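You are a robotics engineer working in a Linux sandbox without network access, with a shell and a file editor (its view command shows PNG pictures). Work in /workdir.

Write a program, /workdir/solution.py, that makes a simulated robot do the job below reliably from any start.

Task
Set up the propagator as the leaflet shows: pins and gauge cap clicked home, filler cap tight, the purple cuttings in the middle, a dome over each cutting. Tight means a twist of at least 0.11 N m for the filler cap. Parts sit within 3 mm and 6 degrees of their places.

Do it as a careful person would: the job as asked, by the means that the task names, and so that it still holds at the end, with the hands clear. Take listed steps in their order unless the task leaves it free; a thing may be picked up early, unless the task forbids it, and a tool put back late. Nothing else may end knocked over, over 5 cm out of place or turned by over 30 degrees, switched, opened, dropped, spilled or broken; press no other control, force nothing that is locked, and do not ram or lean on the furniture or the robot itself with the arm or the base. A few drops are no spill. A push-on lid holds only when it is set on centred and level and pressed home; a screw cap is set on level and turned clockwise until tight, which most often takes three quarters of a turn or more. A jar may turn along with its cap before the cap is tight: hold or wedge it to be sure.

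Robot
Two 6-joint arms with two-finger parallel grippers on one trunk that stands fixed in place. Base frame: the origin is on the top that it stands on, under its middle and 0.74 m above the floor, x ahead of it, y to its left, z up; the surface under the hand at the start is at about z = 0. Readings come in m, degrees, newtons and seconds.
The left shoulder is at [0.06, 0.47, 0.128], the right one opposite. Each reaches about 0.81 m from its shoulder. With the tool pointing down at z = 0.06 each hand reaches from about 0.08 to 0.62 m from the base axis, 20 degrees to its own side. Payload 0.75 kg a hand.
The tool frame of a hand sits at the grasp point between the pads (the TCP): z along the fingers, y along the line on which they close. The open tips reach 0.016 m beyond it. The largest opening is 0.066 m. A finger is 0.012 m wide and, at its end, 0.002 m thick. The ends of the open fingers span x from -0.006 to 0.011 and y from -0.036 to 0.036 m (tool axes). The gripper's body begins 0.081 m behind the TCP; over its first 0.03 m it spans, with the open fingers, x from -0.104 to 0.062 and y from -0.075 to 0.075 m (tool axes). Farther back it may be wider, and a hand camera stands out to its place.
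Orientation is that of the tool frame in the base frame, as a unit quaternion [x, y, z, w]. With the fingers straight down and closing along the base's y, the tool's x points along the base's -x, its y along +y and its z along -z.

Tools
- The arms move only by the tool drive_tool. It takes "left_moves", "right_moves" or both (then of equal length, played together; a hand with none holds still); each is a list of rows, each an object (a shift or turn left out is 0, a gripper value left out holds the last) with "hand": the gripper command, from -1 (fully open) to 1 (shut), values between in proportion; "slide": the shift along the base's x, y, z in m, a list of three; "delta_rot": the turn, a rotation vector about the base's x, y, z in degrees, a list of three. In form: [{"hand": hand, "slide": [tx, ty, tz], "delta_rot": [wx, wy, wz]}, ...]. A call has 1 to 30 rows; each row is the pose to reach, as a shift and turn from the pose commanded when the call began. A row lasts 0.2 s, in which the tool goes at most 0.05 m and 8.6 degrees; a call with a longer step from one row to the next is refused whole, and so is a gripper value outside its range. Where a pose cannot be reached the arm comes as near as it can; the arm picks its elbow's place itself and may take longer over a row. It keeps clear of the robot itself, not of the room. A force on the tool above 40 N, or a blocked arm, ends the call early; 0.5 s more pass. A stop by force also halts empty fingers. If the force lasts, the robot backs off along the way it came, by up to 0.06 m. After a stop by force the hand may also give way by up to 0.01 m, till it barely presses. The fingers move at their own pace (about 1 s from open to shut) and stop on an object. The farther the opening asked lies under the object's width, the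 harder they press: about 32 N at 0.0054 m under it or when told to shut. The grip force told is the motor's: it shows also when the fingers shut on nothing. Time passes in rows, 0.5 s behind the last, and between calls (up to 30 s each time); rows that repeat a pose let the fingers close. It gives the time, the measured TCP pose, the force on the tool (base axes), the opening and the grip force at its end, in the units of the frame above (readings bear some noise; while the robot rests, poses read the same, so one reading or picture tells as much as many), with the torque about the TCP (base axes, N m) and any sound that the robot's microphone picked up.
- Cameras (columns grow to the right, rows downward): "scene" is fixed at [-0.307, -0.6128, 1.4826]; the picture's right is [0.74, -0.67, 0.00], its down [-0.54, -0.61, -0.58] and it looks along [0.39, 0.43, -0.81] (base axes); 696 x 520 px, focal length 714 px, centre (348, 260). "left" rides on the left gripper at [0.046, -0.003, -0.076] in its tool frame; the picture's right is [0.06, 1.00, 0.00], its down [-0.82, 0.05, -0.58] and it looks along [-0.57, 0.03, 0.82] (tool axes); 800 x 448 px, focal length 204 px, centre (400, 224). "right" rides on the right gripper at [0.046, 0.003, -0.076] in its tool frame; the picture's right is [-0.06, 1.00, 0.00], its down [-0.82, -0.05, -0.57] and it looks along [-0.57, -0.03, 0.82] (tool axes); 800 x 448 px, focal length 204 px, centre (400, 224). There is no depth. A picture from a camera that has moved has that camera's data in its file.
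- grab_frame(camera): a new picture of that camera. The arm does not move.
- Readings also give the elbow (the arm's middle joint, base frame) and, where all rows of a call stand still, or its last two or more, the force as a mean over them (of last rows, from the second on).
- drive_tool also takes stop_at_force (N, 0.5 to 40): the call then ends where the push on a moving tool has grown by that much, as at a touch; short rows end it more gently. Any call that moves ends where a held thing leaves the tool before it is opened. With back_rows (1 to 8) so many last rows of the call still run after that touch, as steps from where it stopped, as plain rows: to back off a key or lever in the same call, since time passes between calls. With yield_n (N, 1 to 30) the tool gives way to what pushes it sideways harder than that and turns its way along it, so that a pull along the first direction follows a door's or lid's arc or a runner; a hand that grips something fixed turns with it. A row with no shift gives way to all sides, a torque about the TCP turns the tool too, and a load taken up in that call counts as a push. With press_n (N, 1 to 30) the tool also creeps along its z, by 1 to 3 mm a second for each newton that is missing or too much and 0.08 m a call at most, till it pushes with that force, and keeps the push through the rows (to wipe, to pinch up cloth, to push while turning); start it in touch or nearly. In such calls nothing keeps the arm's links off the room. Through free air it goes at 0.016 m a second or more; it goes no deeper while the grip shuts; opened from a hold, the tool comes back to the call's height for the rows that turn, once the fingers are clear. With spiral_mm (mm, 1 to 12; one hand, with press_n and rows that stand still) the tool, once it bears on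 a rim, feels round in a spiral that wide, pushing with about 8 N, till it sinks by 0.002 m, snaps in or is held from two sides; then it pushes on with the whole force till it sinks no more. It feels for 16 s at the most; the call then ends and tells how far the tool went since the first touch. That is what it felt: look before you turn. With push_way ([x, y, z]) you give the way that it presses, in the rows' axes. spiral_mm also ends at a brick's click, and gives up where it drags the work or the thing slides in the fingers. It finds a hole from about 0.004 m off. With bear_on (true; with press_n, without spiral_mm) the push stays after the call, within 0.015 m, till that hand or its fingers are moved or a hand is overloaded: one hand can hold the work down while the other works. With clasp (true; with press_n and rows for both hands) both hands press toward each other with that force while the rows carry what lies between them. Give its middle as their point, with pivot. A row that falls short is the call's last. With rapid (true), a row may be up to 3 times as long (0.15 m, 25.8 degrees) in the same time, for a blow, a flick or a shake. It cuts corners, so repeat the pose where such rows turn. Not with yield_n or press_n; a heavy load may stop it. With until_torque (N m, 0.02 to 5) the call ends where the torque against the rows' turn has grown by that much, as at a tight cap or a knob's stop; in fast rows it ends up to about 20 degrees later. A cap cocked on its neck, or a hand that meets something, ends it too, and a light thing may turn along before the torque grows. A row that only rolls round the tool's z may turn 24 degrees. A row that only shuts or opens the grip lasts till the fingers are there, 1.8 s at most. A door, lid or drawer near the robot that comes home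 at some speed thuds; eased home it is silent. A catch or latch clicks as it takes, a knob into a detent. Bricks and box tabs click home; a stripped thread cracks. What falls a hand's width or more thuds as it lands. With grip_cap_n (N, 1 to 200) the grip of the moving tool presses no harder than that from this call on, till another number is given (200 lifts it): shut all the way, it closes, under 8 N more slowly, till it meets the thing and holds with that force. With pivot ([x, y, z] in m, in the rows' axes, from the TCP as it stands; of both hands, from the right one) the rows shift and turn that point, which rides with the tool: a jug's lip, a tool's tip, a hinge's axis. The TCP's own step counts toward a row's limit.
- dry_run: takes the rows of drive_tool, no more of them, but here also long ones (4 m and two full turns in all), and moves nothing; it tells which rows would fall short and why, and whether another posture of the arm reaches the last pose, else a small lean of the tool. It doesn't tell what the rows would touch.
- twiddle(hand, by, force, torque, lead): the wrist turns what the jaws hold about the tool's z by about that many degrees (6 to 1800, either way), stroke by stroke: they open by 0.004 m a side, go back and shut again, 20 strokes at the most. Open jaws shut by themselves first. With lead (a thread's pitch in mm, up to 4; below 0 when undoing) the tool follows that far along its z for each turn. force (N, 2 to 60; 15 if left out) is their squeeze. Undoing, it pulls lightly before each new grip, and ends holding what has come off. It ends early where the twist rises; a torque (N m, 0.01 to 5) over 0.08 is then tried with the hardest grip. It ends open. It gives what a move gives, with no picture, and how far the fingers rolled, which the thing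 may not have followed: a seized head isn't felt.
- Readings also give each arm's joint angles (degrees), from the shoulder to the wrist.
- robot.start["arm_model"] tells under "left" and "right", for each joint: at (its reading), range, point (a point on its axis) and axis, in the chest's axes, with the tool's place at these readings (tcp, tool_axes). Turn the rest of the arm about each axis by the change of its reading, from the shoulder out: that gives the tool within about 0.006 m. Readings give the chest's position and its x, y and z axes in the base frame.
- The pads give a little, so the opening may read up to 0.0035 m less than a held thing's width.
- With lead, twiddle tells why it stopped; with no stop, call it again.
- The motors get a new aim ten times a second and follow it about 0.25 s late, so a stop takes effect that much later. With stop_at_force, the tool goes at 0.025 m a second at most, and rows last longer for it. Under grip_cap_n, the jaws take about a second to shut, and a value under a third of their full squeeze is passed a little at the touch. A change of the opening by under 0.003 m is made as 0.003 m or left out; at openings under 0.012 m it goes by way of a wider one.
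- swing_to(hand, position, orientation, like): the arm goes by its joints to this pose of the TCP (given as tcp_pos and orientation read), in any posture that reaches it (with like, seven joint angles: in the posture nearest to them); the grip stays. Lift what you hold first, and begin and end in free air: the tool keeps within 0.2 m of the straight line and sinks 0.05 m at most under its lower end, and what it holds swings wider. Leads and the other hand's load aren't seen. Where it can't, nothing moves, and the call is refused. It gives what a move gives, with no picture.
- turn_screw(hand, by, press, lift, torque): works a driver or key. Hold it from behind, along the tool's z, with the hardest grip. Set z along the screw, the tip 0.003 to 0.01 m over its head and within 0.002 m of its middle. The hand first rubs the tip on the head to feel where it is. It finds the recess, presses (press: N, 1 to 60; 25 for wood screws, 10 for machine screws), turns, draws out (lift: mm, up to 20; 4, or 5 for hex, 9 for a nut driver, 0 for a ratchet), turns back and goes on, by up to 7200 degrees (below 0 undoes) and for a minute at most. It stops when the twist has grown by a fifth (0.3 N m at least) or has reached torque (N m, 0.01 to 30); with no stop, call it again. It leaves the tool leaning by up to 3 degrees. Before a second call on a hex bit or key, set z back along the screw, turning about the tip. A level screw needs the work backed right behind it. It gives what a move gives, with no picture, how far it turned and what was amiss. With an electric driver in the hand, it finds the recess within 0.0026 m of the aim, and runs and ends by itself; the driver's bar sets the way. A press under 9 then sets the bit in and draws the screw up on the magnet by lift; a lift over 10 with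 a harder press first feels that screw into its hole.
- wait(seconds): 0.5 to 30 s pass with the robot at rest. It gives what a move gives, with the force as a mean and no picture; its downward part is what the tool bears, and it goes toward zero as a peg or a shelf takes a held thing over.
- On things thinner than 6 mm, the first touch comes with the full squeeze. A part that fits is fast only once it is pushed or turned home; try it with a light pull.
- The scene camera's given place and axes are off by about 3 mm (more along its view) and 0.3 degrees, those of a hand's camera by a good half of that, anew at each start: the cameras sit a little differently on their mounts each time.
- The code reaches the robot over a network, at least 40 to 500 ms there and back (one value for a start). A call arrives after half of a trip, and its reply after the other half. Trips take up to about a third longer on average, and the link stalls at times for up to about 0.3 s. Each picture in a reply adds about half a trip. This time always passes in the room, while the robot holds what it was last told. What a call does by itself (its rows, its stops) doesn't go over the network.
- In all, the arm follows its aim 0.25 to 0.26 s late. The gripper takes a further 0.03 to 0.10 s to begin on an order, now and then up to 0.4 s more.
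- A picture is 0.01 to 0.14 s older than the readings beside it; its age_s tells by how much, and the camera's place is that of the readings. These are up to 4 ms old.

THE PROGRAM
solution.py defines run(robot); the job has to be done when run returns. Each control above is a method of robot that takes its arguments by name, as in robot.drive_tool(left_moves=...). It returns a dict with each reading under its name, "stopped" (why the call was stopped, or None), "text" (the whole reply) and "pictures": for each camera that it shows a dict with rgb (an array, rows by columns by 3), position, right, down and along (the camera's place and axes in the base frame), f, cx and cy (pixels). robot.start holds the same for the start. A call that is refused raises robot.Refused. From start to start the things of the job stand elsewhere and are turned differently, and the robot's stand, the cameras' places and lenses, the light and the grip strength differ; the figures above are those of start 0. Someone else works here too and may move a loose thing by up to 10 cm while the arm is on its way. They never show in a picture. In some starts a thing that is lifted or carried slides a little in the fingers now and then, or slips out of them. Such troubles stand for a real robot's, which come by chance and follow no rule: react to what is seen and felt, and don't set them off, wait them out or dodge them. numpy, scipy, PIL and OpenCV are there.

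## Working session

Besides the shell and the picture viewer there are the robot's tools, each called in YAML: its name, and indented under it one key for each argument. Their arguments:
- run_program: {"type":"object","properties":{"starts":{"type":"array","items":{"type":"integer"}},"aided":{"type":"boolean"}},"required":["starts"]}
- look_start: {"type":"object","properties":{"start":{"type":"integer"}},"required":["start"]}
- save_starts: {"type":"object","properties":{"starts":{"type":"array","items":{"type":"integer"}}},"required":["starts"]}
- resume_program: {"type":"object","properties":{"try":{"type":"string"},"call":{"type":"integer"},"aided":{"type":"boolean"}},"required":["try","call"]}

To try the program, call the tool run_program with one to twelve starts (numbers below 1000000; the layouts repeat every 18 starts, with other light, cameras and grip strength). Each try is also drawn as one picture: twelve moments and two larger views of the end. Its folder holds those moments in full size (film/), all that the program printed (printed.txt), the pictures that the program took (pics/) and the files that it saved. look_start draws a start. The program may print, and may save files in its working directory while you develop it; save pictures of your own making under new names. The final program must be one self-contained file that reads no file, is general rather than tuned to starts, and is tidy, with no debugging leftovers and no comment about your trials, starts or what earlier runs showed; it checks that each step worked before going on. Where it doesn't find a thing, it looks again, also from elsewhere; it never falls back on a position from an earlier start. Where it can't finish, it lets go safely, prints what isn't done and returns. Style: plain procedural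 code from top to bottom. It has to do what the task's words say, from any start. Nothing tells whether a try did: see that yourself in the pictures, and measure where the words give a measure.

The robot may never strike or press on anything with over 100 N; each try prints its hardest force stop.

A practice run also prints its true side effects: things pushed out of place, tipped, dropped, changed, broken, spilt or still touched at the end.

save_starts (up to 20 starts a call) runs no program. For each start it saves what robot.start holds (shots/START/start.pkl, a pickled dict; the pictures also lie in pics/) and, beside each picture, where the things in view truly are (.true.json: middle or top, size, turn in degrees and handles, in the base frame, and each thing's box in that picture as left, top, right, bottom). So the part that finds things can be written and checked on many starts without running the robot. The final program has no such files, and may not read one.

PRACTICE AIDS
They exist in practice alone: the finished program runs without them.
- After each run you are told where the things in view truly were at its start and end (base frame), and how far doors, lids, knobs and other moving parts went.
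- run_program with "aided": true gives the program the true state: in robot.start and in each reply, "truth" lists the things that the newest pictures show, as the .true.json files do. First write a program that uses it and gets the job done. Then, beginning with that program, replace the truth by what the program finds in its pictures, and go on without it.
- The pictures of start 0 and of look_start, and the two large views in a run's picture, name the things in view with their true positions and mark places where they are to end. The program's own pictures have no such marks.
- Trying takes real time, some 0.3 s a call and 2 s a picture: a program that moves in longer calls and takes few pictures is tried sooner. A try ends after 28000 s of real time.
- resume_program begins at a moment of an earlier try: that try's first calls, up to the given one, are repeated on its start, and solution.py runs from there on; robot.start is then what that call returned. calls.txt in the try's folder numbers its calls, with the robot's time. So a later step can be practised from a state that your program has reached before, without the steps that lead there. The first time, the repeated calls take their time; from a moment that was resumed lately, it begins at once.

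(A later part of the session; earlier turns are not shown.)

run_program:
  starts: [110,111,116,117,118,119,121,122,124,125]

```text
start 110: the program ran to its end; ended at 1594 s after 1203 calls; force stops 0; side effects: none; picture: runs/046_start110/film.png
truly, at the start (base frame, m): propagator trough middle [0.295, 0.138, 0.03], turned -89.0 degrees; propagator deck middle [0.193, 0.123, 0.013], turned -88.0 degrees; wick pot middle [0.081, 0.196, 0.02], turned -66.0 degrees; green cutting middle [0.249, 0.382, 0.055], turned 90.0 degrees; plant dome middle [0.4, 0.253, 0.046], turned 109.0 degrees; wick pot middle [0.38, -0.1, 0.02], turned 103.0 degrees; purple cutting middle [0.233, 0.495, 0.05], turned 146.0 degrees; plant dome middle [0.377, 0.181, 0.046], turned 90.0 degrees; wick pot middle [0.487, -0.242, 0.02], turned 117.0 degrees; purple cutting middle [0.315, 0.383, 0.055], turned -110.0 degrees; plant dome middle [0.443, 0.167, 0.046], turned -8.0 degrees; wick pot middle [0.416, 0.001, 0.02], turned -47.0 degrees; green cutting middle [0.451, 0.437, 0.05], turned -125.0 degrees; plant dome middle [0.397, 0.076, 0.046], turned -3.0 degrees; gauge tube middle [0.369, -0.268, 0.036], turned -88.0 degrees; gauge float middle [0.353, -0.182, 0.048], turned 90.0 degrees
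truly, at the end (base frame, m): propagator trough middle [0.295, 0.138, 0.03], turned -89.0 degrees; propagator deck middle [0.295, 0.139, 0.065], turned -89.0 degrees; wick pot middle [0.292, 0.225, 0.062], turned -35.0 degrees; green cutting middle [0.293, 0.225, 0.096], turned 62.0 degrees; plant dome middle [0.294, 0.168, 0.117], turned 82.0 degrees; wick pot middle [0.296, 0.11, 0.062], turned 76.0 degrees; purple cutting middle [0.296, 0.11, 0.096], turned 88.0 degrees; plant dome middle [0.292, 0.226, 0.117], turned 92.0 degrees; wick pot middle [0.298, 0.051, 0.062], turned 179.0 degrees; purple cutting middle [0.295, 0.167, 0.096], turned -169.0 degrees; plant dome middle [0.298, 0.05, 0.117], turned -21.0 degrees; wick pot middle [0.294, 0.168, 0.062], turned 150.0 degrees; green cutting middle [0.298, 0.05, 0.096], turned 147.0 degrees; plant dome middle [0.296, 0.11, 0.117], turned -16.0 degrees; gauge tube middle [0.299, 0.004, 0.052], turned -70.0 degrees; gauge float middle [0.298, 0.004, 0.063], turned 86.0 degrees
the pin does not go in; trying again
the filler cap is tight: 0.29 N m after 540 degrees
the propagator is set up

start 111: the program ran to its end; ended at 1555 s after 1253 calls; force stops 0; side effects: none; picture: runs/046_start111/film.png
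truly, at the start (base frame, m): propagator trough middle [0.329, 0.196, 0.03], turned -87.0 degrees; propagator deck middle [0.207, 0.195, 0.013], turned -92.0 degrees; wick pot middle [0.431, 0.107, 0.02], turned -37.0 degrees; green cutting middle [0.321, 0.443, 0.055], turned 87.0 degrees; plant dome middle [0.418, 0.329, 0.046], turned -70.0 degrees; wick pot middle [0.164, -0.04, 0.02], turned -133.0 degrees; purple cutting middle [0.183, 0.446, 0.05], turned 136.0 degrees; plant dome middle [0.447, 0.213, 0.046], turned -177.0 degrees; wick pot middle [0.457, -0.203, 0.02], turned 40.0 degrees; purple cutting middle [0.387, 0.44, 0.055], turned -113.0 degrees; plant dome middle [0.527, -0.117, 0.046], turned -99.0 degrees; wick pot middle [0.332, -0.051, 0.02], turned -32.0 degrees; green cutting middle [0.453, 0.437, 0.055], turned -33.0 degrees; plant dome middle [0.476, -0.018, 0.046], turned -96.0 degrees; gauge tube middle [0.379, -0.202, 0.036], turned 8.0 degrees; gauge float middle [0.403, -0.132, 0.048], turned 90.0 degrees
truly, at the end (base frame, m): propagator trough middle [0.329, 0.196, 0.03], turned -87.0 degrees; propagator deck middle [0.329, 0.196, 0.065], turned -87.0 degrees; wick pot middle [0.325, 0.282, 0.062], turned -64.0 degrees; green cutting middle [0.325, 0.283, 0.096], turned 45.0 degrees; plant dome middle [0.325, 0.283, 0.117], turned -82.0 degrees; wick pot middle [0.33, 0.166, 0.062], turned -100.0 degrees; purple cutting middle [0.331, 0.166, 0.096], turned 94.0 degrees; plant dome middle [0.327, 0.225, 0.117], turned 170.0 degrees; wick pot middle [0.333, 0.109, 0.062], turned 178.0 degrees; purple cutting middle [0.328, 0.224, 0.096], turned 174.0 degrees; plant dome middle [0.334, 0.11, 0.117], turned -37.0 degrees;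 wick pot middle [0.328, 0.225, 0.062], turned -14.0 degrees; green cutting middle [0.334, 0.109, 0.096], turned -76.0 degrees; plant dome middle [0.33, 0.166, 0.117], turned -94.0 degrees; gauge tube middle [0.336, 0.061, 0.052], turned 98.0 degrees; gauge float middle [0.336, 0.061, 0.063], turned 140.0 degrees
the filler cap is tight: 0.32 N m after 540 degrees
the propagator is set up

start 116: the program ran to its end; ended at 1664 s after 1051 calls; force stops 0; side effects: none; picture: runs/046_start116/film.png
truly, at the start (base frame, m): propagator trough middle [0.29, 0.099, 0.03], turned -85.0 degrees; propagator deck middle [0.188, 0.138, 0.013], turned -90.0 degrees; wick pot middle [0.082, 0.069, 0.02], turned 39.0 degrees; green cutting middle [0.254, 0.36, 0.055], turned 90.0 degrees; plant dome middle [0.473, 0.396, 0.046], turned 85.0 degrees; wick pot middle [0.063, -0.203, 0.02], turned 32.0 degrees; purple cutting middle [0.026, 0.318, 0.05], turned 174.0 degrees; plant dome middle [0.402, 0.262, 0.046], turned -27.0 degrees; wick pot middle [0.135, -0.105, 0.02], turned -23.0 degrees; purple cutting middle [0.262, 0.444, 0.015], turned 95.0 degrees; plant dome middle [0.426, 0.154, 0.046], turned -55.0 degrees; wick pot middle [0.43, -0.044, 0.02], turned -176.0 degrees; green cutting middle [0.386, 0.361, 0.055], turned -30.0 degrees; plant dome middle [0.433, 0.067, 0.046], turned 14.0 degrees; gauge tube middle [0.486, -0.12, 0.036], turned -8.0 degrees; gauge float middle [0.341, -0.179, 0.048], turned 102.0 degrees
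truly, at the end (base frame, m): propagator trough middle [0.29, 0.098, 0.03], turned -85.0 degrees; propagator deck middle [0.29, 0.099, 0.065], turned -85.0 degrees; wick pot middle [0.282, 0.185, 0.062], turned 75.0 degrees; green cutting middle [0.282, 0.185, 0.096], turned 50.0 degrees; plant dome middle [0.298, 0.012, 0.117], turned 30.0 degrees; wick pot middle [0.298, 0.012, 0.062], turned 82.0 degrees; purple cutting middle [0.293, 0.07, 0.096], turned -151.0 degrees; plant dome middle [0.283, 0.186, 0.117], turned -51.0 degrees; wick pot middle [0.293, 0.069, 0.062], turned -10.0 degrees; purple cutting middle [0.288, 0.129, 0.096], turned -175.0 degrees; plant dome middle [0.287, 0.129, 0.117], turned -64.0 degrees; wick pot middle [0.287, 0.128, 0.062], turned 144.0 degrees; green cutting middle [0.297, 0.012, 0.096], turned -99.0 degrees; plant dome middle [0.293, 0.068, 0.117], turned 5.0 degrees; gauge tube middle [0.303, -0.035, 0.052], turned 71.0 degrees; deck pin middle [0.275, 0.264, 0.066], turned -140.0 degrees
the filler cap is tight: 0.35 N m after 570 degrees
the propagator is set up

start 117: the program ran to its end; ended at 1739 s after 1114 calls; force stops 0; side effects: none; picture: runs/046_start117/film.png
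truly, at the start (base frame, m): propagator trough middle [0.283, 0.138, 0.03], turned -90.0 degrees; propagator deck middle [0.195, 0.13, 0.013], turned -93.0 degrees; wick pot middle [0.112, -0.264, 0.02], turned 10.0 degrees; green cutting middle [0.26, 0.378, 0.055], turned 90.0 degrees; plant dome middle [0.364, 0.17, 0.046], turned 153.0 degrees; wick pot middle [0.263, -0.106, 0.02], turned -79.0 degrees; purple cutting middle [0.069, 0.322, 0.05], turned -56.0 degrees; plant dome middle [0.439, 0.18, 0.046], turned 169.0 degrees; wick pot middle [0.499, -0.174, 0.02], turned 48.0 degrees; purple cutting middle [0.326, 0.378, 0.055], turned -110.0 degrees; plant dome middle [0.415, 0.083, 0.046], turned 113.0 degrees; wick pot middle [0.036, -0.128, 0.02], turned -93.0 degrees; green cutting middle [0.391, 0.247, 0.05], turned -168.0 degrees; plant dome middle [0.4, -0.057, 0.046], turned -180.0 degrees; gauge tube middle [0.397, -0.134, 0.036], turned 30.0 degrees; gauge float middle [0.363, -0.206, 0.048], turned 93.0 degrees
truly, at the end (base frame, m): propagator trough middle [0.283, 0.137, 0.03], turned -90.0 degrees; propagator deck middle [0.283, 0.137, 0.065], turned -90.0 degrees; wick pot middle [0.283, 0.05, 0.062], turned -157.0 degrees; green cutting middle [0.284, 0.049, 0.096], turned 30.0 degrees; plant dome middle [0.282, 0.224, 0.117], turned 158.0 degrees; wick pot middle [0.283, 0.224, 0.062], turned -64.0 degrees; purple cutting middle [0.282, 0.107, 0.096], turned -41.0 degrees; plant dome middle [0.283, 0.108, 0.117], turned 140.0 degrees; wick pot middle [0.283, 0.108, 0.062], turned 105.0 degrees; purple cutting middle [0.283, 0.165, 0.096], turned -171.0 degrees; plant dome middle [0.283, 0.166, 0.117], turned 97.0 degrees; wick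 pot middle [0.283, 0.166, 0.062], turned -63.0 degrees; green cutting middle [0.284, 0.223, 0.096], turned 178.0 degrees; plant dome middle [0.283, 0.051, 0.117], turned -179.0 degrees; gauge tube middle [0.283, 0.004, 0.052], turned 122.0 degrees; gauge float middle [0.283, 0.005, 0.063], turned 140.0 degrees
the filler cap is tight: 0.28 N m after 540 degrees
the pot has shifted in the fingers; trying again
the propagator is set up

start 118: the program ran to its end; ended at 1639 s after 1160 calls; force stops 0; side effects: none; picture: runs/046_start118/film.png
truly, at the start (base frame, m): propagator trough middle [0.33, 0.196, 0.03], turned -86.0 degrees; propagator deck middle [0.235, 0.192, 0.013], turned -92.0 degrees; wick pot middle [0.14, 0.27, 0.02], turned 93.0 degrees; green cutting middle [0.329, 0.458, 0.055], turned 89.0 degrees; plant dome middle [0.462, 0.383, 0.046], turned 178.0 degrees; wick pot middle [0.565, -0.128, 0.02], turned 95.0 degrees; purple cutting middle [0.263, 0.458, 0.055], turned 169.0 degrees; plant dome middle [0.475, 0.273, 0.046], turned -85.0 degrees; wick pot middle [0.382, -0.04, 0.02], turned -102.0 degrees; purple cutting middle [0.395, 0.457, 0.055], turned -111.0 degrees; plant dome middle [0.487, 0.169, 0.046], turned -74.0 degrees; wick pot middle [0.482, -0.066, 0.02], turned -139.0 degrees; green cutting middle [0.461, 0.456, 0.055], turned -31.0 degrees; plant dome middle [0.467, 0.054, 0.046], turned 112.0 degrees; gauge tube middle [0.423, -0.212, 0.036], turned 144.0 degrees; gauge float middle [0.423, -0.147, 0.048], turned 89.0 degrees
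truly, at the end (base frame, m): propagator trough middle [0.33, 0.196, 0.03], turned -87.0 degrees; propagator deck middle [0.331, 0.196, 0.065], turned -87.0 degrees; wick pot middle [0.326, 0.283, 0.062], turned 111.0 degrees; green cutting middle [0.326, 0.282, 0.096], turned 47.0 degrees; plant dome middle [0.336, 0.11, 0.117], turned 137.0 degrees; wick pot middle [0.335, 0.109, 0.062], turned 127.0 degrees; purple cutting middle [0.333, 0.166, 0.096], turned 99.0 degrees; plant dome middle [0.325, 0.284, 0.117], turned -97.0 degrees; wick pot middle [0.329, 0.225, 0.062], turned -113.0 degrees; purple cutting middle [0.33, 0.225, 0.096], turned 177.0 degrees; plant dome middle [0.329, 0.226, 0.117], turned -161.0 degrees; wick pot middle [0.332, 0.167, 0.062], turned -164.0 degrees; green cutting middle [0.336, 0.108, 0.096], turned -164.0 degrees; plant dome middle [0.332, 0.167, 0.117], turned -35.0 degrees; gauge tube middle [0.337, 0.062, 0.052], turned 161.0 degrees; gauge float middle [0.337, 0.061, 0.063], turned 145.0 degrees
the filler cap is tight: 0.37 N m after 550 degrees
the propagator is set up

start 119: the program ran to its end; ended at 1911 s after 1111 calls; force stops 0; side effects: none; picture: runs/046_start119/film.png
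truly, at the start (base frame, m): propagator trough middle [0.333, 0.198, 0.03], turned -89.0 degrees; propagator deck middle [0.245, 0.187, 0.013], turned -89.0 degrees; wick pot middle [0.482, -0.175, 0.02], turned -131.0 degrees; green cutting middle [0.31, 0.428, 0.055], turned 90.0 degrees; plant dome middle [0.465, 0.282, 0.046], turned -110.0 degrees; wick pot middle [0.251, -0.048, 0.02], turned 178.0 degrees; purple cutting middle [0.084, 0.33, 0.05], turned 124.0 degrees; plant dome middle [0.511, 0.51, 0.046], turned 38.0 degrees; wick pot middle [0.363, -0.024, 0.02], turned -86.0 degrees; purple cutting middle [0.376, 0.428, 0.055], turned -110.0 degrees; plant dome middle [0.464, 0.156, 0.046], turned 169.0 degrees; wick pot middle [0.487, -0.067, 0.02], turned -15.0 degrees; green cutting middle [0.442, 0.428, 0.055], turned -30.0 degrees; plant dome middle [0.47, 0.026, 0.046], turned -180.0 degrees; gauge tube middle [0.145, 0.169, 0.036], turned -156.0 degrees; gauge float middle [0.405, -0.116, 0.048], turned 96.0 degrees
truly, at the end (base frame, m): propagator trough middle [0.333, 0.198, 0.03], turned -88.0 degrees; propagator deck middle [0.332, 0.198, 0.065], turned -88.0 degrees; wick pot middle [0.335, 0.112, 0.062], turned 20.0 degrees; green cutting middle [0.33, 0.285, 0.096], turned 90.0 degrees; plant dome middle [0.329, 0.286, 0.117], turned -109.0 degrees; wick pot middle [0.33, 0.285, 0.062], turned 165.0 degrees; purple cutting middle [0.333, 0.169, 0.096], turned 125.0 degrees; plant dome middle [0.336, 0.112, 0.117], turned -6.0 degrees; wick pot middle [0.331, 0.228, 0.062], turned -116.0 degrees; purple cutting middle [0.332, 0.227, 0.096], turned -170.0 degrees; plant dome middle [0.331, 0.229, 0.117], turned 155.0 degrees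; wick pot middle [0.333, 0.17, 0.062], turned 46.0 degrees; green cutting middle [0.335, 0.113, 0.096], turned -117.0 degrees; plant dome middle [0.333, 0.171, 0.117], turned -178.0 degrees; gauge tube middle [0.335, 0.065, 0.052], turned 146.0 degrees; gauge float middle [0.336, 0.064, 0.063], turned 85.0 degrees
the filler cap is tight: 0.27 N m after 550 degrees
the pot is not where it was; trying again
the propagator is set up

start 121: the program ran to its end; ended at 1931 s after 1273 calls; force stops 0; side effects: none; picture: runs/046_start121/film.png
truly, at the start (base frame, m): propagator trough middle [0.299, 0.146, 0.03], turned -89.0 degrees; propagator deck middle [0.193, 0.133, 0.013], turned 87.0 degrees; wick pot middle [0.009, 0.105, 0.02], turned 169.0 degrees; green cutting middle [0.27, 0.371, 0.055], turned 89.0 degrees; plant dome middle [0.394, 0.194, 0.046], turned 163.0 degrees; wick pot middle [0.168, -0.108, 0.02], turned 107.0 degrees; purple cutting middle [0.07, 0.331, 0.05], turned 103.0 degrees; plant dome middle [0.344, 0.445, 0.046], turned 154.0 degrees; wick pot middle [0.423, -0.226, 0.02], turned 133.0 degrees; purple cutting middle [0.336, 0.371, 0.055], turned -111.0 degrees; plant dome middle [0.419, 0.118, 0.046], turned 106.0 degrees; wick pot middle [0.418, -0.147, 0.02], turned -77.0 degrees; green cutting middle [0.402, 0.37, 0.055], turned -31.0 degrees; plant dome middle [0.405, -0.003, 0.046], turned 26.0 degrees; gauge tube middle [0.14, -0.177, 0.036], turned 165.0 degrees; gauge float middle [0.334, -0.181, 0.048], turned 89.0 degrees
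truly, at the end (base frame, m): propagator trough middle [0.299, 0.146, 0.03], turned -89.0 degrees; propagator deck middle [0.299, 0.145, 0.065], turned -89.0 degrees; wick pot middle [0.297, 0.233, 0.062], turned -175.0 degrees; green cutting middle [0.297, 0.233, 0.096], turned 91.0 degrees; plant dome middle [0.296, 0.233, 0.117], turned 164.0 degrees; wick pot middle [0.299, 0.174, 0.062], turned 122.0 degrees; purple cutting middle [0.3, 0.116, 0.096], turned 119.0 degrees; plant dome middle [0.3, 0.058, 0.117], turned 94.0 degrees; wick pot middle [0.3, 0.057, 0.062], turned 14.0 degrees; purple cutting middle [0.299, 0.174, 0.096], turned -94.0 degrees; plant dome middle [0.299, 0.174, 0.117], turned 106.0 degrees; wick pot middle [0.299, 0.115, 0.062], turned -16.0 degrees; green cutting middle [0.301, 0.058, 0.096], turned -104.0 degrees; plant dome middle [0.3, 0.116, 0.117], turned 26.0 degrees; gauge tube middle [0.301, 0.011, 0.052], turned -131.0 degrees; gauge float middle [0.301, 0.011, 0.063], turned 147.0 degrees
the pin is not where it was; trying again
the pin does not go in; trying again
the filler cap is tight: 0.48 N m after 550 degrees
the propagator is set up

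start 122: the program ran to its end; ended at 1742 s after 1221 calls; force stops 0; side effects: none; picture: runs/046_start122/film.png
truly, at the start (base frame, m): propagator trough middle [0.331, 0.189, 0.03], turned -91.0 degrees; propagator deck middle [0.206, 0.105, 0.013], turned 96.0 degrees; wick pot middle [0.09, -0.132, 0.02], turned 67.0 degrees; green cutting middle [0.31, 0.428, 0.055], turned 90.0 degrees; plant dome middle [0.52, 0.53, 0.046], turned -58.0 degrees; wick pot middle [0.331, -0.05, 0.02], turned 92.0 degrees; purple cutting middle [0.073, 0.259, 0.05], turned -95.0 degrees; plant dome middle [0.484, 0.242, 0.046], turned -54.0 degrees; wick pot middle [0.474, -0.1, 0.02], turned -89.0 degrees; purple cutting middle [0.376, 0.428, 0.055], turned -110.0 degrees; plant dome middle [0.436, 0.133, 0.046], turned 44.0 degrees; wick pot middle [0.548, -0.089, 0.02], turned 106.0 degrees; green cutting middle [0.499, 0.416, 0.05], turned 68.0 degrees; plant dome middle [0.434, 0.036, 0.046], turned 148.0 degrees; gauge tube middle [0.359, -0.186, 0.036], turned -53.0 degrees; gauge float middle [0.397, -0.118, 0.048], turned 88.0 degrees
truly, at the end (base frame, m): propagator trough middle [0.331, 0.189, 0.03], turned -91.0 degrees; propagator deck middle [0.331, 0.189, 0.065], turned -91.0 degrees; wick pot middle [0.33, 0.101, 0.062], turned 96.0 degrees; green cutting middle [0.333, 0.276, 0.096], turned 59.0 degrees; plant dome middle [0.33, 0.1, 0.117], turned -180.0 degrees; wick pot middle [0.333, 0.276, 0.062], turned 90.0 degrees; purple cutting middle [0.331, 0.16, 0.096], turned -82.0 degrees; plant dome middle [0.334, 0.277, 0.117], turned -56.0 degrees; wick pot middle [0.332, 0.218, 0.062], turned -30.0 degrees; purple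 cutting middle [0.332, 0.219, 0.096], turned 174.0 degrees; plant dome middle [0.332, 0.219, 0.117], turned 42.0 degrees; wick pot middle [0.33, 0.16, 0.062], turned -165.0 degrees; green cutting middle [0.33, 0.101, 0.096], turned 22.0 degrees; plant dome middle [0.33, 0.16, 0.117], turned 146.0 degrees; gauge tube middle [0.328, 0.054, 0.052], turned 29.0 degrees; gauge float middle [0.328, 0.054, 0.063], turned 64.0 degrees
the filler cap is tight: 0.41 N m after 580 degrees
the gauge cap does not sit right; trying again
the propagator is set up

start 124: the program ran to its end; ended at 1549 s after 1016 calls; force stops 0; side effects: none; picture: runs/046_start124/film.png
truly, at the start (base frame, m): propagator trough middle [0.329, 0.139, 0.03], turned -93.0 degrees; propagator deck middle [0.241, 0.172, 0.013], turned -89.0 degrees; wick pot middle [0.497, -0.146, 0.02], turned -63.0 degrees; green cutting middle [0.31, 0.428, 0.055], turned 90.0 degrees; plant dome middle [0.434, 0.201, 0.046], turned -70.0 degrees; wick pot middle [0.12, -0.013, 0.02], turned 18.0 degrees; purple cutting middle [0.047, 0.332, 0.05], turned -18.0 degrees; plant dome middle [0.436, 0.512, 0.046], turned 52.0 degrees; wick pot middle [0.36, -0.204, 0.02], turned -80.0 degrees; purple cutting middle [0.376, 0.428, 0.055], turned -110.0 degrees; plant dome middle [0.419, -0.037, 0.046], turned 87.0 degrees; wick pot middle [0.579, -0.11, 0.02], turned -116.0 degrees; green cutting middle [0.442, 0.428, 0.055], turned -30.0 degrees; plant dome middle [0.483, 0.063, 0.046], turned -27.0 degrees; gauge tube middle [0.468, -0.214, 0.036], turned -172.0 degrees; gauge float middle [0.403, -0.132, 0.048], turned 90.0 degrees
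truly, at the end (base frame, m): propagator trough middle [0.329, 0.139, 0.03], turned -93.0 degrees; propagator deck middle [0.329, 0.139, 0.065], turned -93.0 degrees; wick pot middle [0.331, 0.168, 0.062], turned -96.0 degrees; green cutting middle [0.334, 0.225, 0.096], turned 42.0 degrees; plant dome middle [0.334, 0.226, 0.117], turned -89.0 degrees; wick pot middle [0.334, 0.226, 0.062], turned 44.0 degrees; purple cutting middle [0.326, 0.109, 0.096], turned -6.0 degrees; plant dome middle [0.324, 0.052, 0.117], turned -13.0 degrees; wick pot middle [0.327, 0.11, 0.062], turned -112.0 degrees; purple cutting middle [0.332, 0.167, 0.096], turned 171.0 degrees; plant dome middle [0.327, 0.11, 0.117], turned 99.0 degrees; wick pot middle [0.323, 0.052, 0.062], turned -12.0 degrees; green cutting middle [0.323, 0.052, 0.096], turned -113.0 degrees; plant dome middle [0.331, 0.168, 0.117], turned 105.0 degrees; gauge tube middle [0.321, 0.004, 0.052], turned -160.0 degrees; gauge float middle [0.32, 0.005, 0.063], turned 86.0 degrees
the filler cap is tight: 0.35 N m after 560 degrees
the gauge cap is not where it was; trying again
the propagator is set up

start 125: the program ran to its end; ended at 1524 s after 1078 calls; force stops 0; side effects: none; picture: runs/046_start125/film.png
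truly, at the start (base frame, m): propagator trough middle [0.333, 0.188, 0.03], turned -90.0 degrees; propagator deck middle [0.238, 0.188, 0.013], turned -90.0 degrees; wick pot middle [0.165, 0.166, 0.02], turned 81.0 degrees; green cutting middle [0.315, 0.419, 0.055], turned 86.0 degrees; plant dome middle [0.443, 0.183, 0.046], turned -84.0 degrees; wick pot middle [0.346, -0.044, 0.02], turned 67.0 degrees; purple cutting middle [0.087, 0.328, 0.05], turned 148.0 degrees; plant dome middle [0.439, 0.497, 0.046], turned -15.0 degrees; wick pot middle [0.493, -0.029, 0.02], turned 148.0 degrees; purple cutting middle [0.381, 0.414, 0.055], turned -114.0 degrees; plant dome middle [0.454, 0.318, 0.046], turned 147.0 degrees; wick pot middle [0.478, 0.051, 0.02], turned 2.0 degrees; green cutting middle [0.447, 0.409, 0.055], turned -34.0 degrees; plant dome middle [0.407, 0.102, 0.046], turned 95.0 degrees; gauge tube middle [0.352, -0.208, 0.036], turned 98.0 degrees; gauge float middle [0.406, -0.115, 0.048], turned 94.0 degrees
truly, at the end (base frame, m): propagator trough middle [0.333, 0.188, 0.03], turned -90.0 degrees; propagator deck middle [0.333, 0.188, 0.065], turned -90.0 degrees; wick pot middle [0.333, 0.275, 0.062], turned 97.0 degrees; green cutting middle [0.333, 0.274, 0.096], turned 53.0 degrees; plant dome middle [0.331, 0.217, 0.117], turned -99.0 degrees; wick pot middle [0.332, 0.159, 0.062], turned 82.0 degrees; purple cutting middle [0.332, 0.159, 0.096], turned 163.0 degrees; plant dome middle [0.332, 0.101, 0.117], turned -60.0 degrees; wick pot middle [0.332, 0.101, 0.062], turned 149.0 degrees; purple cutting middle [0.332, 0.216, 0.096], turned -173.0 degrees; plant dome middle [0.333, 0.274, 0.117], turned 133.0 degrees; wick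 pot middle [0.332, 0.217, 0.062], turned 17.0 degrees; green cutting middle [0.333, 0.101, 0.096], turned -109.0 degrees; plant dome middle [0.331, 0.159, 0.117], turned 80.0 degrees; gauge tube middle [0.332, 0.054, 0.052], turned -170.0 degrees; gauge float middle [0.333, 0.054, 0.063], turned 139.0 degrees
the filler cap is tight: 0.43 N m after 550 degrees
the propagator is set up
```

```bash
cd /workdir && cmp solution.py runs/good_046.py && echo same; wc -l solution.py; cat dev/seq.py; cat dev/ends.py; ls -d */046_start* 046_start* 2>/dev/null; ls
```

```text
same
1970 solution.py
import sys,glob,cv2,numpy as np
# seq.py RUN call_from call_to [RUN from to ...]
a=sys.argv[1:];out=[]
for run,lo,hi in zip(a[::3],a[1::3],a[2::3]):
    d='/workdir/runs/'+run;calls=[int(l.split()[0]) for l in open(d+'/calls.txt') if 'grab_frame' in l]
    fs=sorted(glob.glob(d+'/pics/*.png'),key=lambda f:int(f.split('/')[-1].split('_')[0]));fs=fs[-len(calls):]
    for c,f in zip(calls,fs):
        if int(lo)<=c<=int(hi):
            im=cv2.imread(f)[:330,180:620];im=(255*np.clip(im/np.percentile(im,97),0,1)**.75).astype(np.uint8);im=cv2.resize(im,(320,240),interpolation=cv2.INTER_AREA)
            cv2.putText(im,'%s c%d %s'%(run[9:],c,f.split('/')[-1][:-4]),(4,16),0,.5,(0,0,255),2);out.append(im)
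out+=[out[0]*0]*(-len(out)%4);cv2.imwrite('/workdir/v/a.png',np.vstack([np.hstack(out[i:i+4]) for i in range(0,len(out),4)]));print(len(out))
import sys,glob,json,numpy as np,cv2
T={90:(.348,.169,-81),91:(.338,.132,-93),93:(.329,.195,-87),94:(.347,.113,-90),95:(.348,.14,-93),96:(.345,.189,-87),97:(.322,.149,-88),100:(.33,.197,-87),102:(.345,.16,-91),105:(.315,.303,-90)}
def crop(f,p,rad,n,tag):
    j=json.load(open(f));d=p-j['position'];D=d@j['along'];px=np.array([d@j['right'],d@j['down']])/D*j['f']+[j['cx'],j['cy']]
    # re-aim a level virtual camera at the point
    z=d/np.linalg.norm(d);x=np.cross(z,[0,0,1]);x/=np.linalg.norm(x);y=np.cross(z,x);F=n/2/rad*np.linalg.norm(d)
    H=np.array([[j['f'],0,j['cx']],[0,j['f'],j['cy']],[0,0,1]])@np.array([j['right'],j['down'],j['along']])@np.column_stack([x,y,z])@np.array([[1/F,0,-n/2/F],[0,1/F,-n/2/F],[0,0,1]])
    im=cv2.warpPerspective(cv2.imread(f.replace('.json','.png')),H,(n,n),flags=cv2.INTER_CUBIC|cv2.WARP_INVERSE_MAP)
    im=(255*np.clip(im/np.percentile(im,97),0,1)**.75).astype(np.uint8);cv2.putText(im,tag,(4,18),0,.55,(0,0,255),2);return im
out=[]
for s,(x,y,a) in T.items():
    fs=sorted(glob.glob(f'/workdir/runs/042_start{s}/pics/*.json'),key=lambda f:int(f.split('/')[-1].split('_')[0]));u=np.array([np.cos(np.radians(a)),np.sin(np.radians(a)),0])
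    for along,z,use in [(.148,.09,fs[-100:])]+[(-.148,.075,fs[-100:])]*(s in(93,100)):
        p=np.array([x,y,z])+u*along;c=[]
        for f in use:
            j=json.load(open(f));d=p-j['position'];D=d@j['along']
            if D<.03: continue
            px=np.array([d@j['right'],d@j['down']])/D*j['f']+[j['cx'],j['cy']];L=np.linalg.norm(d)
            if 30<px[0]<770 and 10<px[1]<260: c.append((.01*max(px[1]-175,0)+.01*max(35-px[1],0)+.2*(abs(px[0]-400)<50 and px[1]>90)+L+.15*abs(d[2])/L+.15*max(d@u*np.sign(along),0)/L,f))
        f=min(c)[1];out.append(crop(f,p,.06,300,'%d %s'%(s,f.split('/')[-1][:-5])))
cv2.imwrite('/workdir/v/ends.png',np.vstack([np.hstack(out[i:i+4]) for i in range(0,12,4)]))
runs/046_start110
runs/046_start111
runs/046_start116
runs/046_start117
runs/046_start118
runs/046_start119
runs/046_start121
runs/046_start122
runs/046_start124
runs/046_start125
dev
mk.sh
o.sh
pics
runs
shots
sm.sh
solution.py
src
src_028
src_030
src_031
src_035
src_040
src_046
start0
v
```

```bash
cd /workdir && ls runs/046_start122; cat runs/046_start122/printed.txt; grep -n "" runs/046_start122/calls.txt | sed -n '540,820p' | cut -c1-110 | awk 'NR%1==0' | head -300
```

```text
calls.txt
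film
film.png
pics
printed.txt
solution.py
the filler cap is tight: 0.41 N m after 580 degrees
the gauge cap does not sit right; trying again
the propagator is set up
540:540 801.8 s drive_tool
541:541 803.0 s wait
542:542 803.1 s grab_frame
543:543 804.6 s drive_tool
544:544 805.6 s drive_tool
545:545 806.6 s drive_tool
546:546 807.7 s drive_tool
547:547 808.8 s wait
548:548 808.9 s grab_frame
549:549 811.2 s drive_tool
550:550 812.3 s wait
551:551 812.4 s grab_frame
552:552 814.7 s drive_tool
553:553 815.8 s wait
554:554 815.9 s grab_frame
555:555 818.0 s drive_tool
556:556 820.3 s drive_tool
557:557 820.6 s dry_run
558:558 822.1 s drive_tool
559:559 826.3 s drive_tool
560:560 827.4 s wait
561:561 827.5 s grab_frame
562:562 828.9 s drive_tool
563:563 830.0 s drive_tool
564:564 831.0 s drive_tool
565:565 832.6 s drive_tool
566:566 833.7 s drive_tool
567:567 834.7 s drive_tool
568:568 835.8 s drive_tool
569:569 836.8 s drive_tool
570:570 837.9 s drive_tool
571:571 838.9 s drive_tool
572:572 839.9 s drive_tool
573:573 841.8 s drive_tool
574:574 842.1 s dry_run
575:575 843.3 s drive_tool
576:576 844.3 s drive_tool
577:577 845.5 s wait
578:578 845.6 s grab_frame
579:579 847.0 s drive_tool
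580:580 848.1 s drive_tool
581:581 849.7 s drive_tool
582:582 850.8 s drive_tool
583:583 851.8 s drive_tool
584:584 852.8 s drive_tool
585:585 853.9 s drive_tool
586:586 854.9 s drive_tool
587:587 855.9 s drive_tool
588:588 857.0 s drive_tool
589:589 858.8 s drive_tool
590:590 860.6 s drive_tool
591:591 861.8 s wait
592:592 861.9 s grab_frame
593:593 863.6 s drive_tool
594:594 866.0 s drive_tool
595:595 867.3 s drive_tool
596:596 873.0 s drive_tool
597:597 874.1 s wait
598:598 874.3 s grab_frame
599:599 880.1 s drive_tool
600:600 881.2 s wait
601:601 881.3 s grab_frame
602:602 883.9 s drive_tool
603:603 885.0 s wait
604:604 885.1 s grab_frame
605:605 889.3 s drive_tool
606:606 890.4 s wait
607:607 890.5 s grab_frame
608:608 893.8 s dry_run
609:609 894.0 s dry_run
610:610 895.6 s drive_tool
611:611 902.4 s drive_tool
612:612 904.0 s drive_tool
613:613 905.1 s wait
614:614 905.2 s grab_frame
615:615 906.4 s drive_tool
616:616 908.0 s drive_tool
617:617 909.8 s drive_tool
618:618 910.9 s wait
619:619 911.0 s grab_frame
620:620 912.5 s drive_tool
621:621 913.5 s drive_tool
622:622 914.5 s drive_tool
623:623 916.2 s drive_tool
624:624 918.0 s drive_tool
625:625 919.1 s wait
626:626 919.2 s grab_frame
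627:627 924.1 s drive_tool
628:628 925.3 s wait
629:629 925.4 s grab_frame
630:630 926.7 s drive_tool
631:631 927.8 s drive_tool
632:632 928.8 s drive_tool
633:633 929.8 s drive_tool
634:634 930.9 s wait
635:635 931.0 s grab_frame
636:636 932.5 s drive_tool
637:637 933.5 s drive_tool
638:638 934.5 s drive_tool
639:639 935.6 s drive_tool
640:640 936.7 s wait
641:641 936.8 s grab_frame
642:642 938.1 s drive_tool
643:643 939.2 s drive_tool
644:644 940.2 s drive_tool
645:645 941.2 s drive_tool
646:646 942.4 s wait
647:647 942.5 s grab_frame
648:648 944.4 s drive_tool
649:649 946.0 s drive_tool
650:650 947.1 s wait
651:651 947.3 s grab_frame
652:652 949.3 s drive_tool
653:653 950.4 s wait
654:654 950.5 s grab_frame
655:655 952.5 s drive_tool
656:656 954.8 s drive_tool
657:657 955.1 s dry_run
658:658 956.7 s drive_tool
659:659 959.2 s drive_tool
660:660 960.3 s wait
661:661 960.4 s grab_frame
662:662 961.9 s drive_tool
663:663 963.0 s drive_tool
664:664 964.0 s drive_tool
665:665 965.6 s drive_tool
666:666 966.6 s drive_tool
667:667 968.3 s drive_tool
668:668 970.3 s drive_tool
669:669 971.4 s wait
670:670 971.5 s grab_frame
671:671 972.2 s dry_run
672:672 972.4 s dry_run
673:673 973.9 s drive_tool
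674:674 976.7 s drive_tool
675:675 977.8 s wait
676:676 977.9 s grab_frame
677:677 979.1 s drive_tool
678:678 980.9 s drive_tool
679:679 982.1 s wait
680:680 982.2 s grab_frame
681:681 983.5 s drive_tool
682:682 984.6 s drive_tool
683:683 986.4 s drive_tool
684:684 988.2 s drive_tool
685:685 989.4 s wait
686:686 989.5 s grab_frame
687:687 995.4 s drive_tool
688:688 996.5 s wait
689:689 996.6 s grab_frame
690:690 997.9 s drive_tool
691:691 998.9 s drive_tool
692:692 1000.0 s wait
693:693 1000.3 s grab_frame
694:694 1002.3 s drive_tool
695:695 1003.9 s drive_tool
696:696 1005.5 s drive_tool
697:697 1006.6 s wait
698:698 1006.8 s grab_frame
699:699 1008.5 s drive_tool
700:700 1010.5 s drive_tool
701:701 1011.9 s drive_tool
702:702 1013.0 s wait
703:703 1013.1 s grab_frame
704:704 1018.0 s drive_tool
705:705 1018.2 s dry_run
706:706 1018.3 s dry_run
707:707 1019.8 s drive_tool
708:708 1025.0 s drive_tool
709:709 1026.2 s wait
710:710 1026.3 s grab_frame
711:711 1027.4 s drive_tool
712:712 1028.4 s drive_tool
713:713 1030.1 s drive_tool
714:714 1031.2 s wait
715:715 1031.3 s grab_frame
716:716 1032.6 s drive_tool
717:717 1033.6 s drive_tool
718:718 1035.7 s drive_tool
719:719 1037.5 s drive_tool
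720:720 1038.6 s wait
721:721 1038.7 s grab_frame
722:722 1044.6 s drive_tool
723:723 1045.7 s wait
724:724 1045.8 s grab_frame
725:725 1047.0 s drive_tool
726:726 1048.0 s drive_tool
727:727 1049.0 s drive_tool
728:728 1050.1 s drive_tool
729:729 1051.5 s drive_tool
730:730 1053.5 s drive_tool
731:731 1059.6 s drive_tool
732:732 1059.8 s dry_run
733:733 1060.0 s dry_run
734:734 1061.4 s drive_tool
735:735 1068.1 s drive_tool
736:736 1068.9 s drive_tool
737:737 1070.0 s wait
738:738 1070.1 s grab_frame
739:739 1071.3 s drive_tool
740:740 1072.9 s drive_tool
741:741 1074.0 s wait
742:742 1074.2 s grab_frame
743:743 1075.5 s drive_tool
744:744 1076.5 s drive_tool
745:745 1077.6 s drive_tool
746:746 1078.6 s drive_tool
747:747 1079.6 s drive_tool
748:748 1080.7 s drive_tool
749:749 1082.7 s drive_tool
750:750 1084.5 s drive_tool
751:751 1085.6 s wait
752:752 1085.8 s grab_frame
753:753 1091.0 s drive_tool
754:754 1092.1 s wait
755:755 1092.2 s grab_frame
756:756 1093.5 s drive_tool
757:757 1094.6 s drive_tool
758:758 1095.7 s wait
759:759 1095.8 s grab_frame
760:760 1097.8 s drive_tool
761:761 1099.4 s drive_tool
762:762 1101.0 s drive_tool
763:763 1102.2 s wait
764:764 1102.3 s grab_frame
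765:765 1104.3 s drive_tool
766:766 1106.3 s drive_tool
767:767 1107.8 s drive_tool
768:768 1108.9 s wait
769:769 1109.0 s grab_frame
770:770 1114.0 s drive_tool
771:771 1114.1 s dry_run
772:772 1114.3 s dry_run
773:773 1115.5 s drive_tool
774:774 1121.4 s drive_tool
775:775 1122.6 s wait
776:776 1122.7 s grab_frame
777:777 1123.9 s drive_tool
778:778 1125.5 s drive_tool
779:779 1126.6 s wait
780:780 1126.7 s grab_frame
781:781 1128.1 s drive_tool
782:782 1129.1 s drive_tool
783:783 1130.1 s drive_tool
784:784 1131.2 s drive_tool
785:785 1132.2 s drive_tool
786:786 1134.0 s drive_tool
787:787 1135.9 s drive_tool
788:788 1137.0 s wait
789:789 1137.2 s grab_frame
790:790 1144.1 s drive_tool
791:791 1145.3 s drive_tool
792:792 1146.4 s wait
793:793 1146.6 s grab_frame
794:794 1147.8 s drive_tool
795:795 1148.8 s drive_tool
796:796 1150.3 s drive_tool
797:797 1152.3 s drive_tool
798:798 1159.0 s drive_tool
799:799 1159.2 s dry_run
800:800 1159.4 s dry_run
801:801 1160.9 s drive_tool
802:802 1167.1 s drive_tool
803:803 1168.3 s wait
804:804 1168.4 s grab_frame
805:805 1169.5 s drive_tool
806:806 1171.3 s drive_tool
807:807 1172.5 s wait
808:808 1172.8 s grab_frame
809:809 1174.2 s drive_tool
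810:810 1175.2 s drive_tool
811:811 1176.3 s drive_tool
812:812 1178.1 s drive_tool
813:813 1180.0 s drive_tool
814:814 1181.1 s wait
815:815 1181.2 s grab_frame
816:816 1185.8 s drive_tool
817:817 1186.9 s wait
818:818 1187.0 s grab_frame
819:819 1188.7 s drive_tool
820:820 1189.8 s drive_tool
```

```bash
cd /workdir && grep -n "does not sit right" solution.py; grep -n "^def " solution.py | sed -n '60,130p'
```

```text
1823:    require(seen and sits_right(part, site), f'the {part["kind"]} does not sit right')
673:def floor_maps(views, layers):
692:def cross_sections(kind, tilt, level):
708:def sightings(views, kinds, near=None, level=0.0):
733:def remember():
737:def recall(memory):
741:def clearest_views(part, views, most):
752:def leaf_shares(part, views):
763:def end_share(deck, views):
775:def try_sighting(kind, frame, sigma, views):
795:def overlap(part, other):
802:def of_kind(kind):
806:def missing_kinds():
810:def find_parts(views, kinds, near=None, hints=()):
822:def calibrate_on_fingers(views):
833:def calibrate_on_deck(views):
863:def refine(view, parts, reach=0.4):
878:def carved_heights(views):
904:def printed_points(views):
928:def leaflet_heights(views):
945:def solid_points(solid, margin=0.0):
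959:def hull_points(kind, margin=0.0):
964:def understand(views):
993:def require(condition, trouble):
998:def call(name, **arguments):
1009:def look(hand):
1016:def grip(hand, width, force=200):
1024:def softness(hand, joints):
1031:def joints_at(hand, tool):
1037:def regain_aim(hand):
1049:def rows_for(hand, aims):
1058:def drive(hand, aims):
1067:def roll(hand, angle):
1074:def paced(hand, leg, step):
1084:def follow(hand, legs, step=0.03, free=True):
1100:def within_reach(hand, tool):
1107:def straight(hand, start, end):
1116:def move(hand, tool, step=0.015, free=True):
1122:def settle(hand, tool, within, heights=(0, 0, 0), upright=0.5):
1130:def descend(hand, tool):
1141:def push(hand, tool, force):
1149:def rise(hand, by, step=0.015):
1180:def gripper_points(opening):
1194:def cells(points):
1199:def height_maps(without=None):
1218:def clearance(maps, points, slack=1.0):
1225:def comfortable(joints):
1230:def route(hand, goal):
1250:def towards_body(tool, by):
1255:def can_go(hand, goal, leeway=6 * MM):
1265:def travel(hand, goal):
1275:def make_way_for(hand):
1281:def squared(part):
1291:def grasp(kind, yaw, lean):
1299:def off_the_table(kind, tool):
1306:def ways_to_hold(kind, frame, maps, lift, screwing=False):
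1334:def cheapest(takes, puts):
1339:def resting_places(part, maps):
1360:def try_grasp(hand, tool):
1372:def plan_transfer(part, goal):
1420:def pictures_from(hand, tools):
1436:def survey(turned=0):
1441:def look_around(spot):
1460:def sight(view, part, *doubts, least=0.5, caution=0.05):
1482:def forget(part):
1486:def still_there(part, views):
1494:def search(site, suspect=None, turned=0):
1516:def find_base():
1540:def placed(kind):
1544:def site_pose(site):
1549:def watch_base(view):
1561:def grip_doubt(part, across, along, pivot):
```

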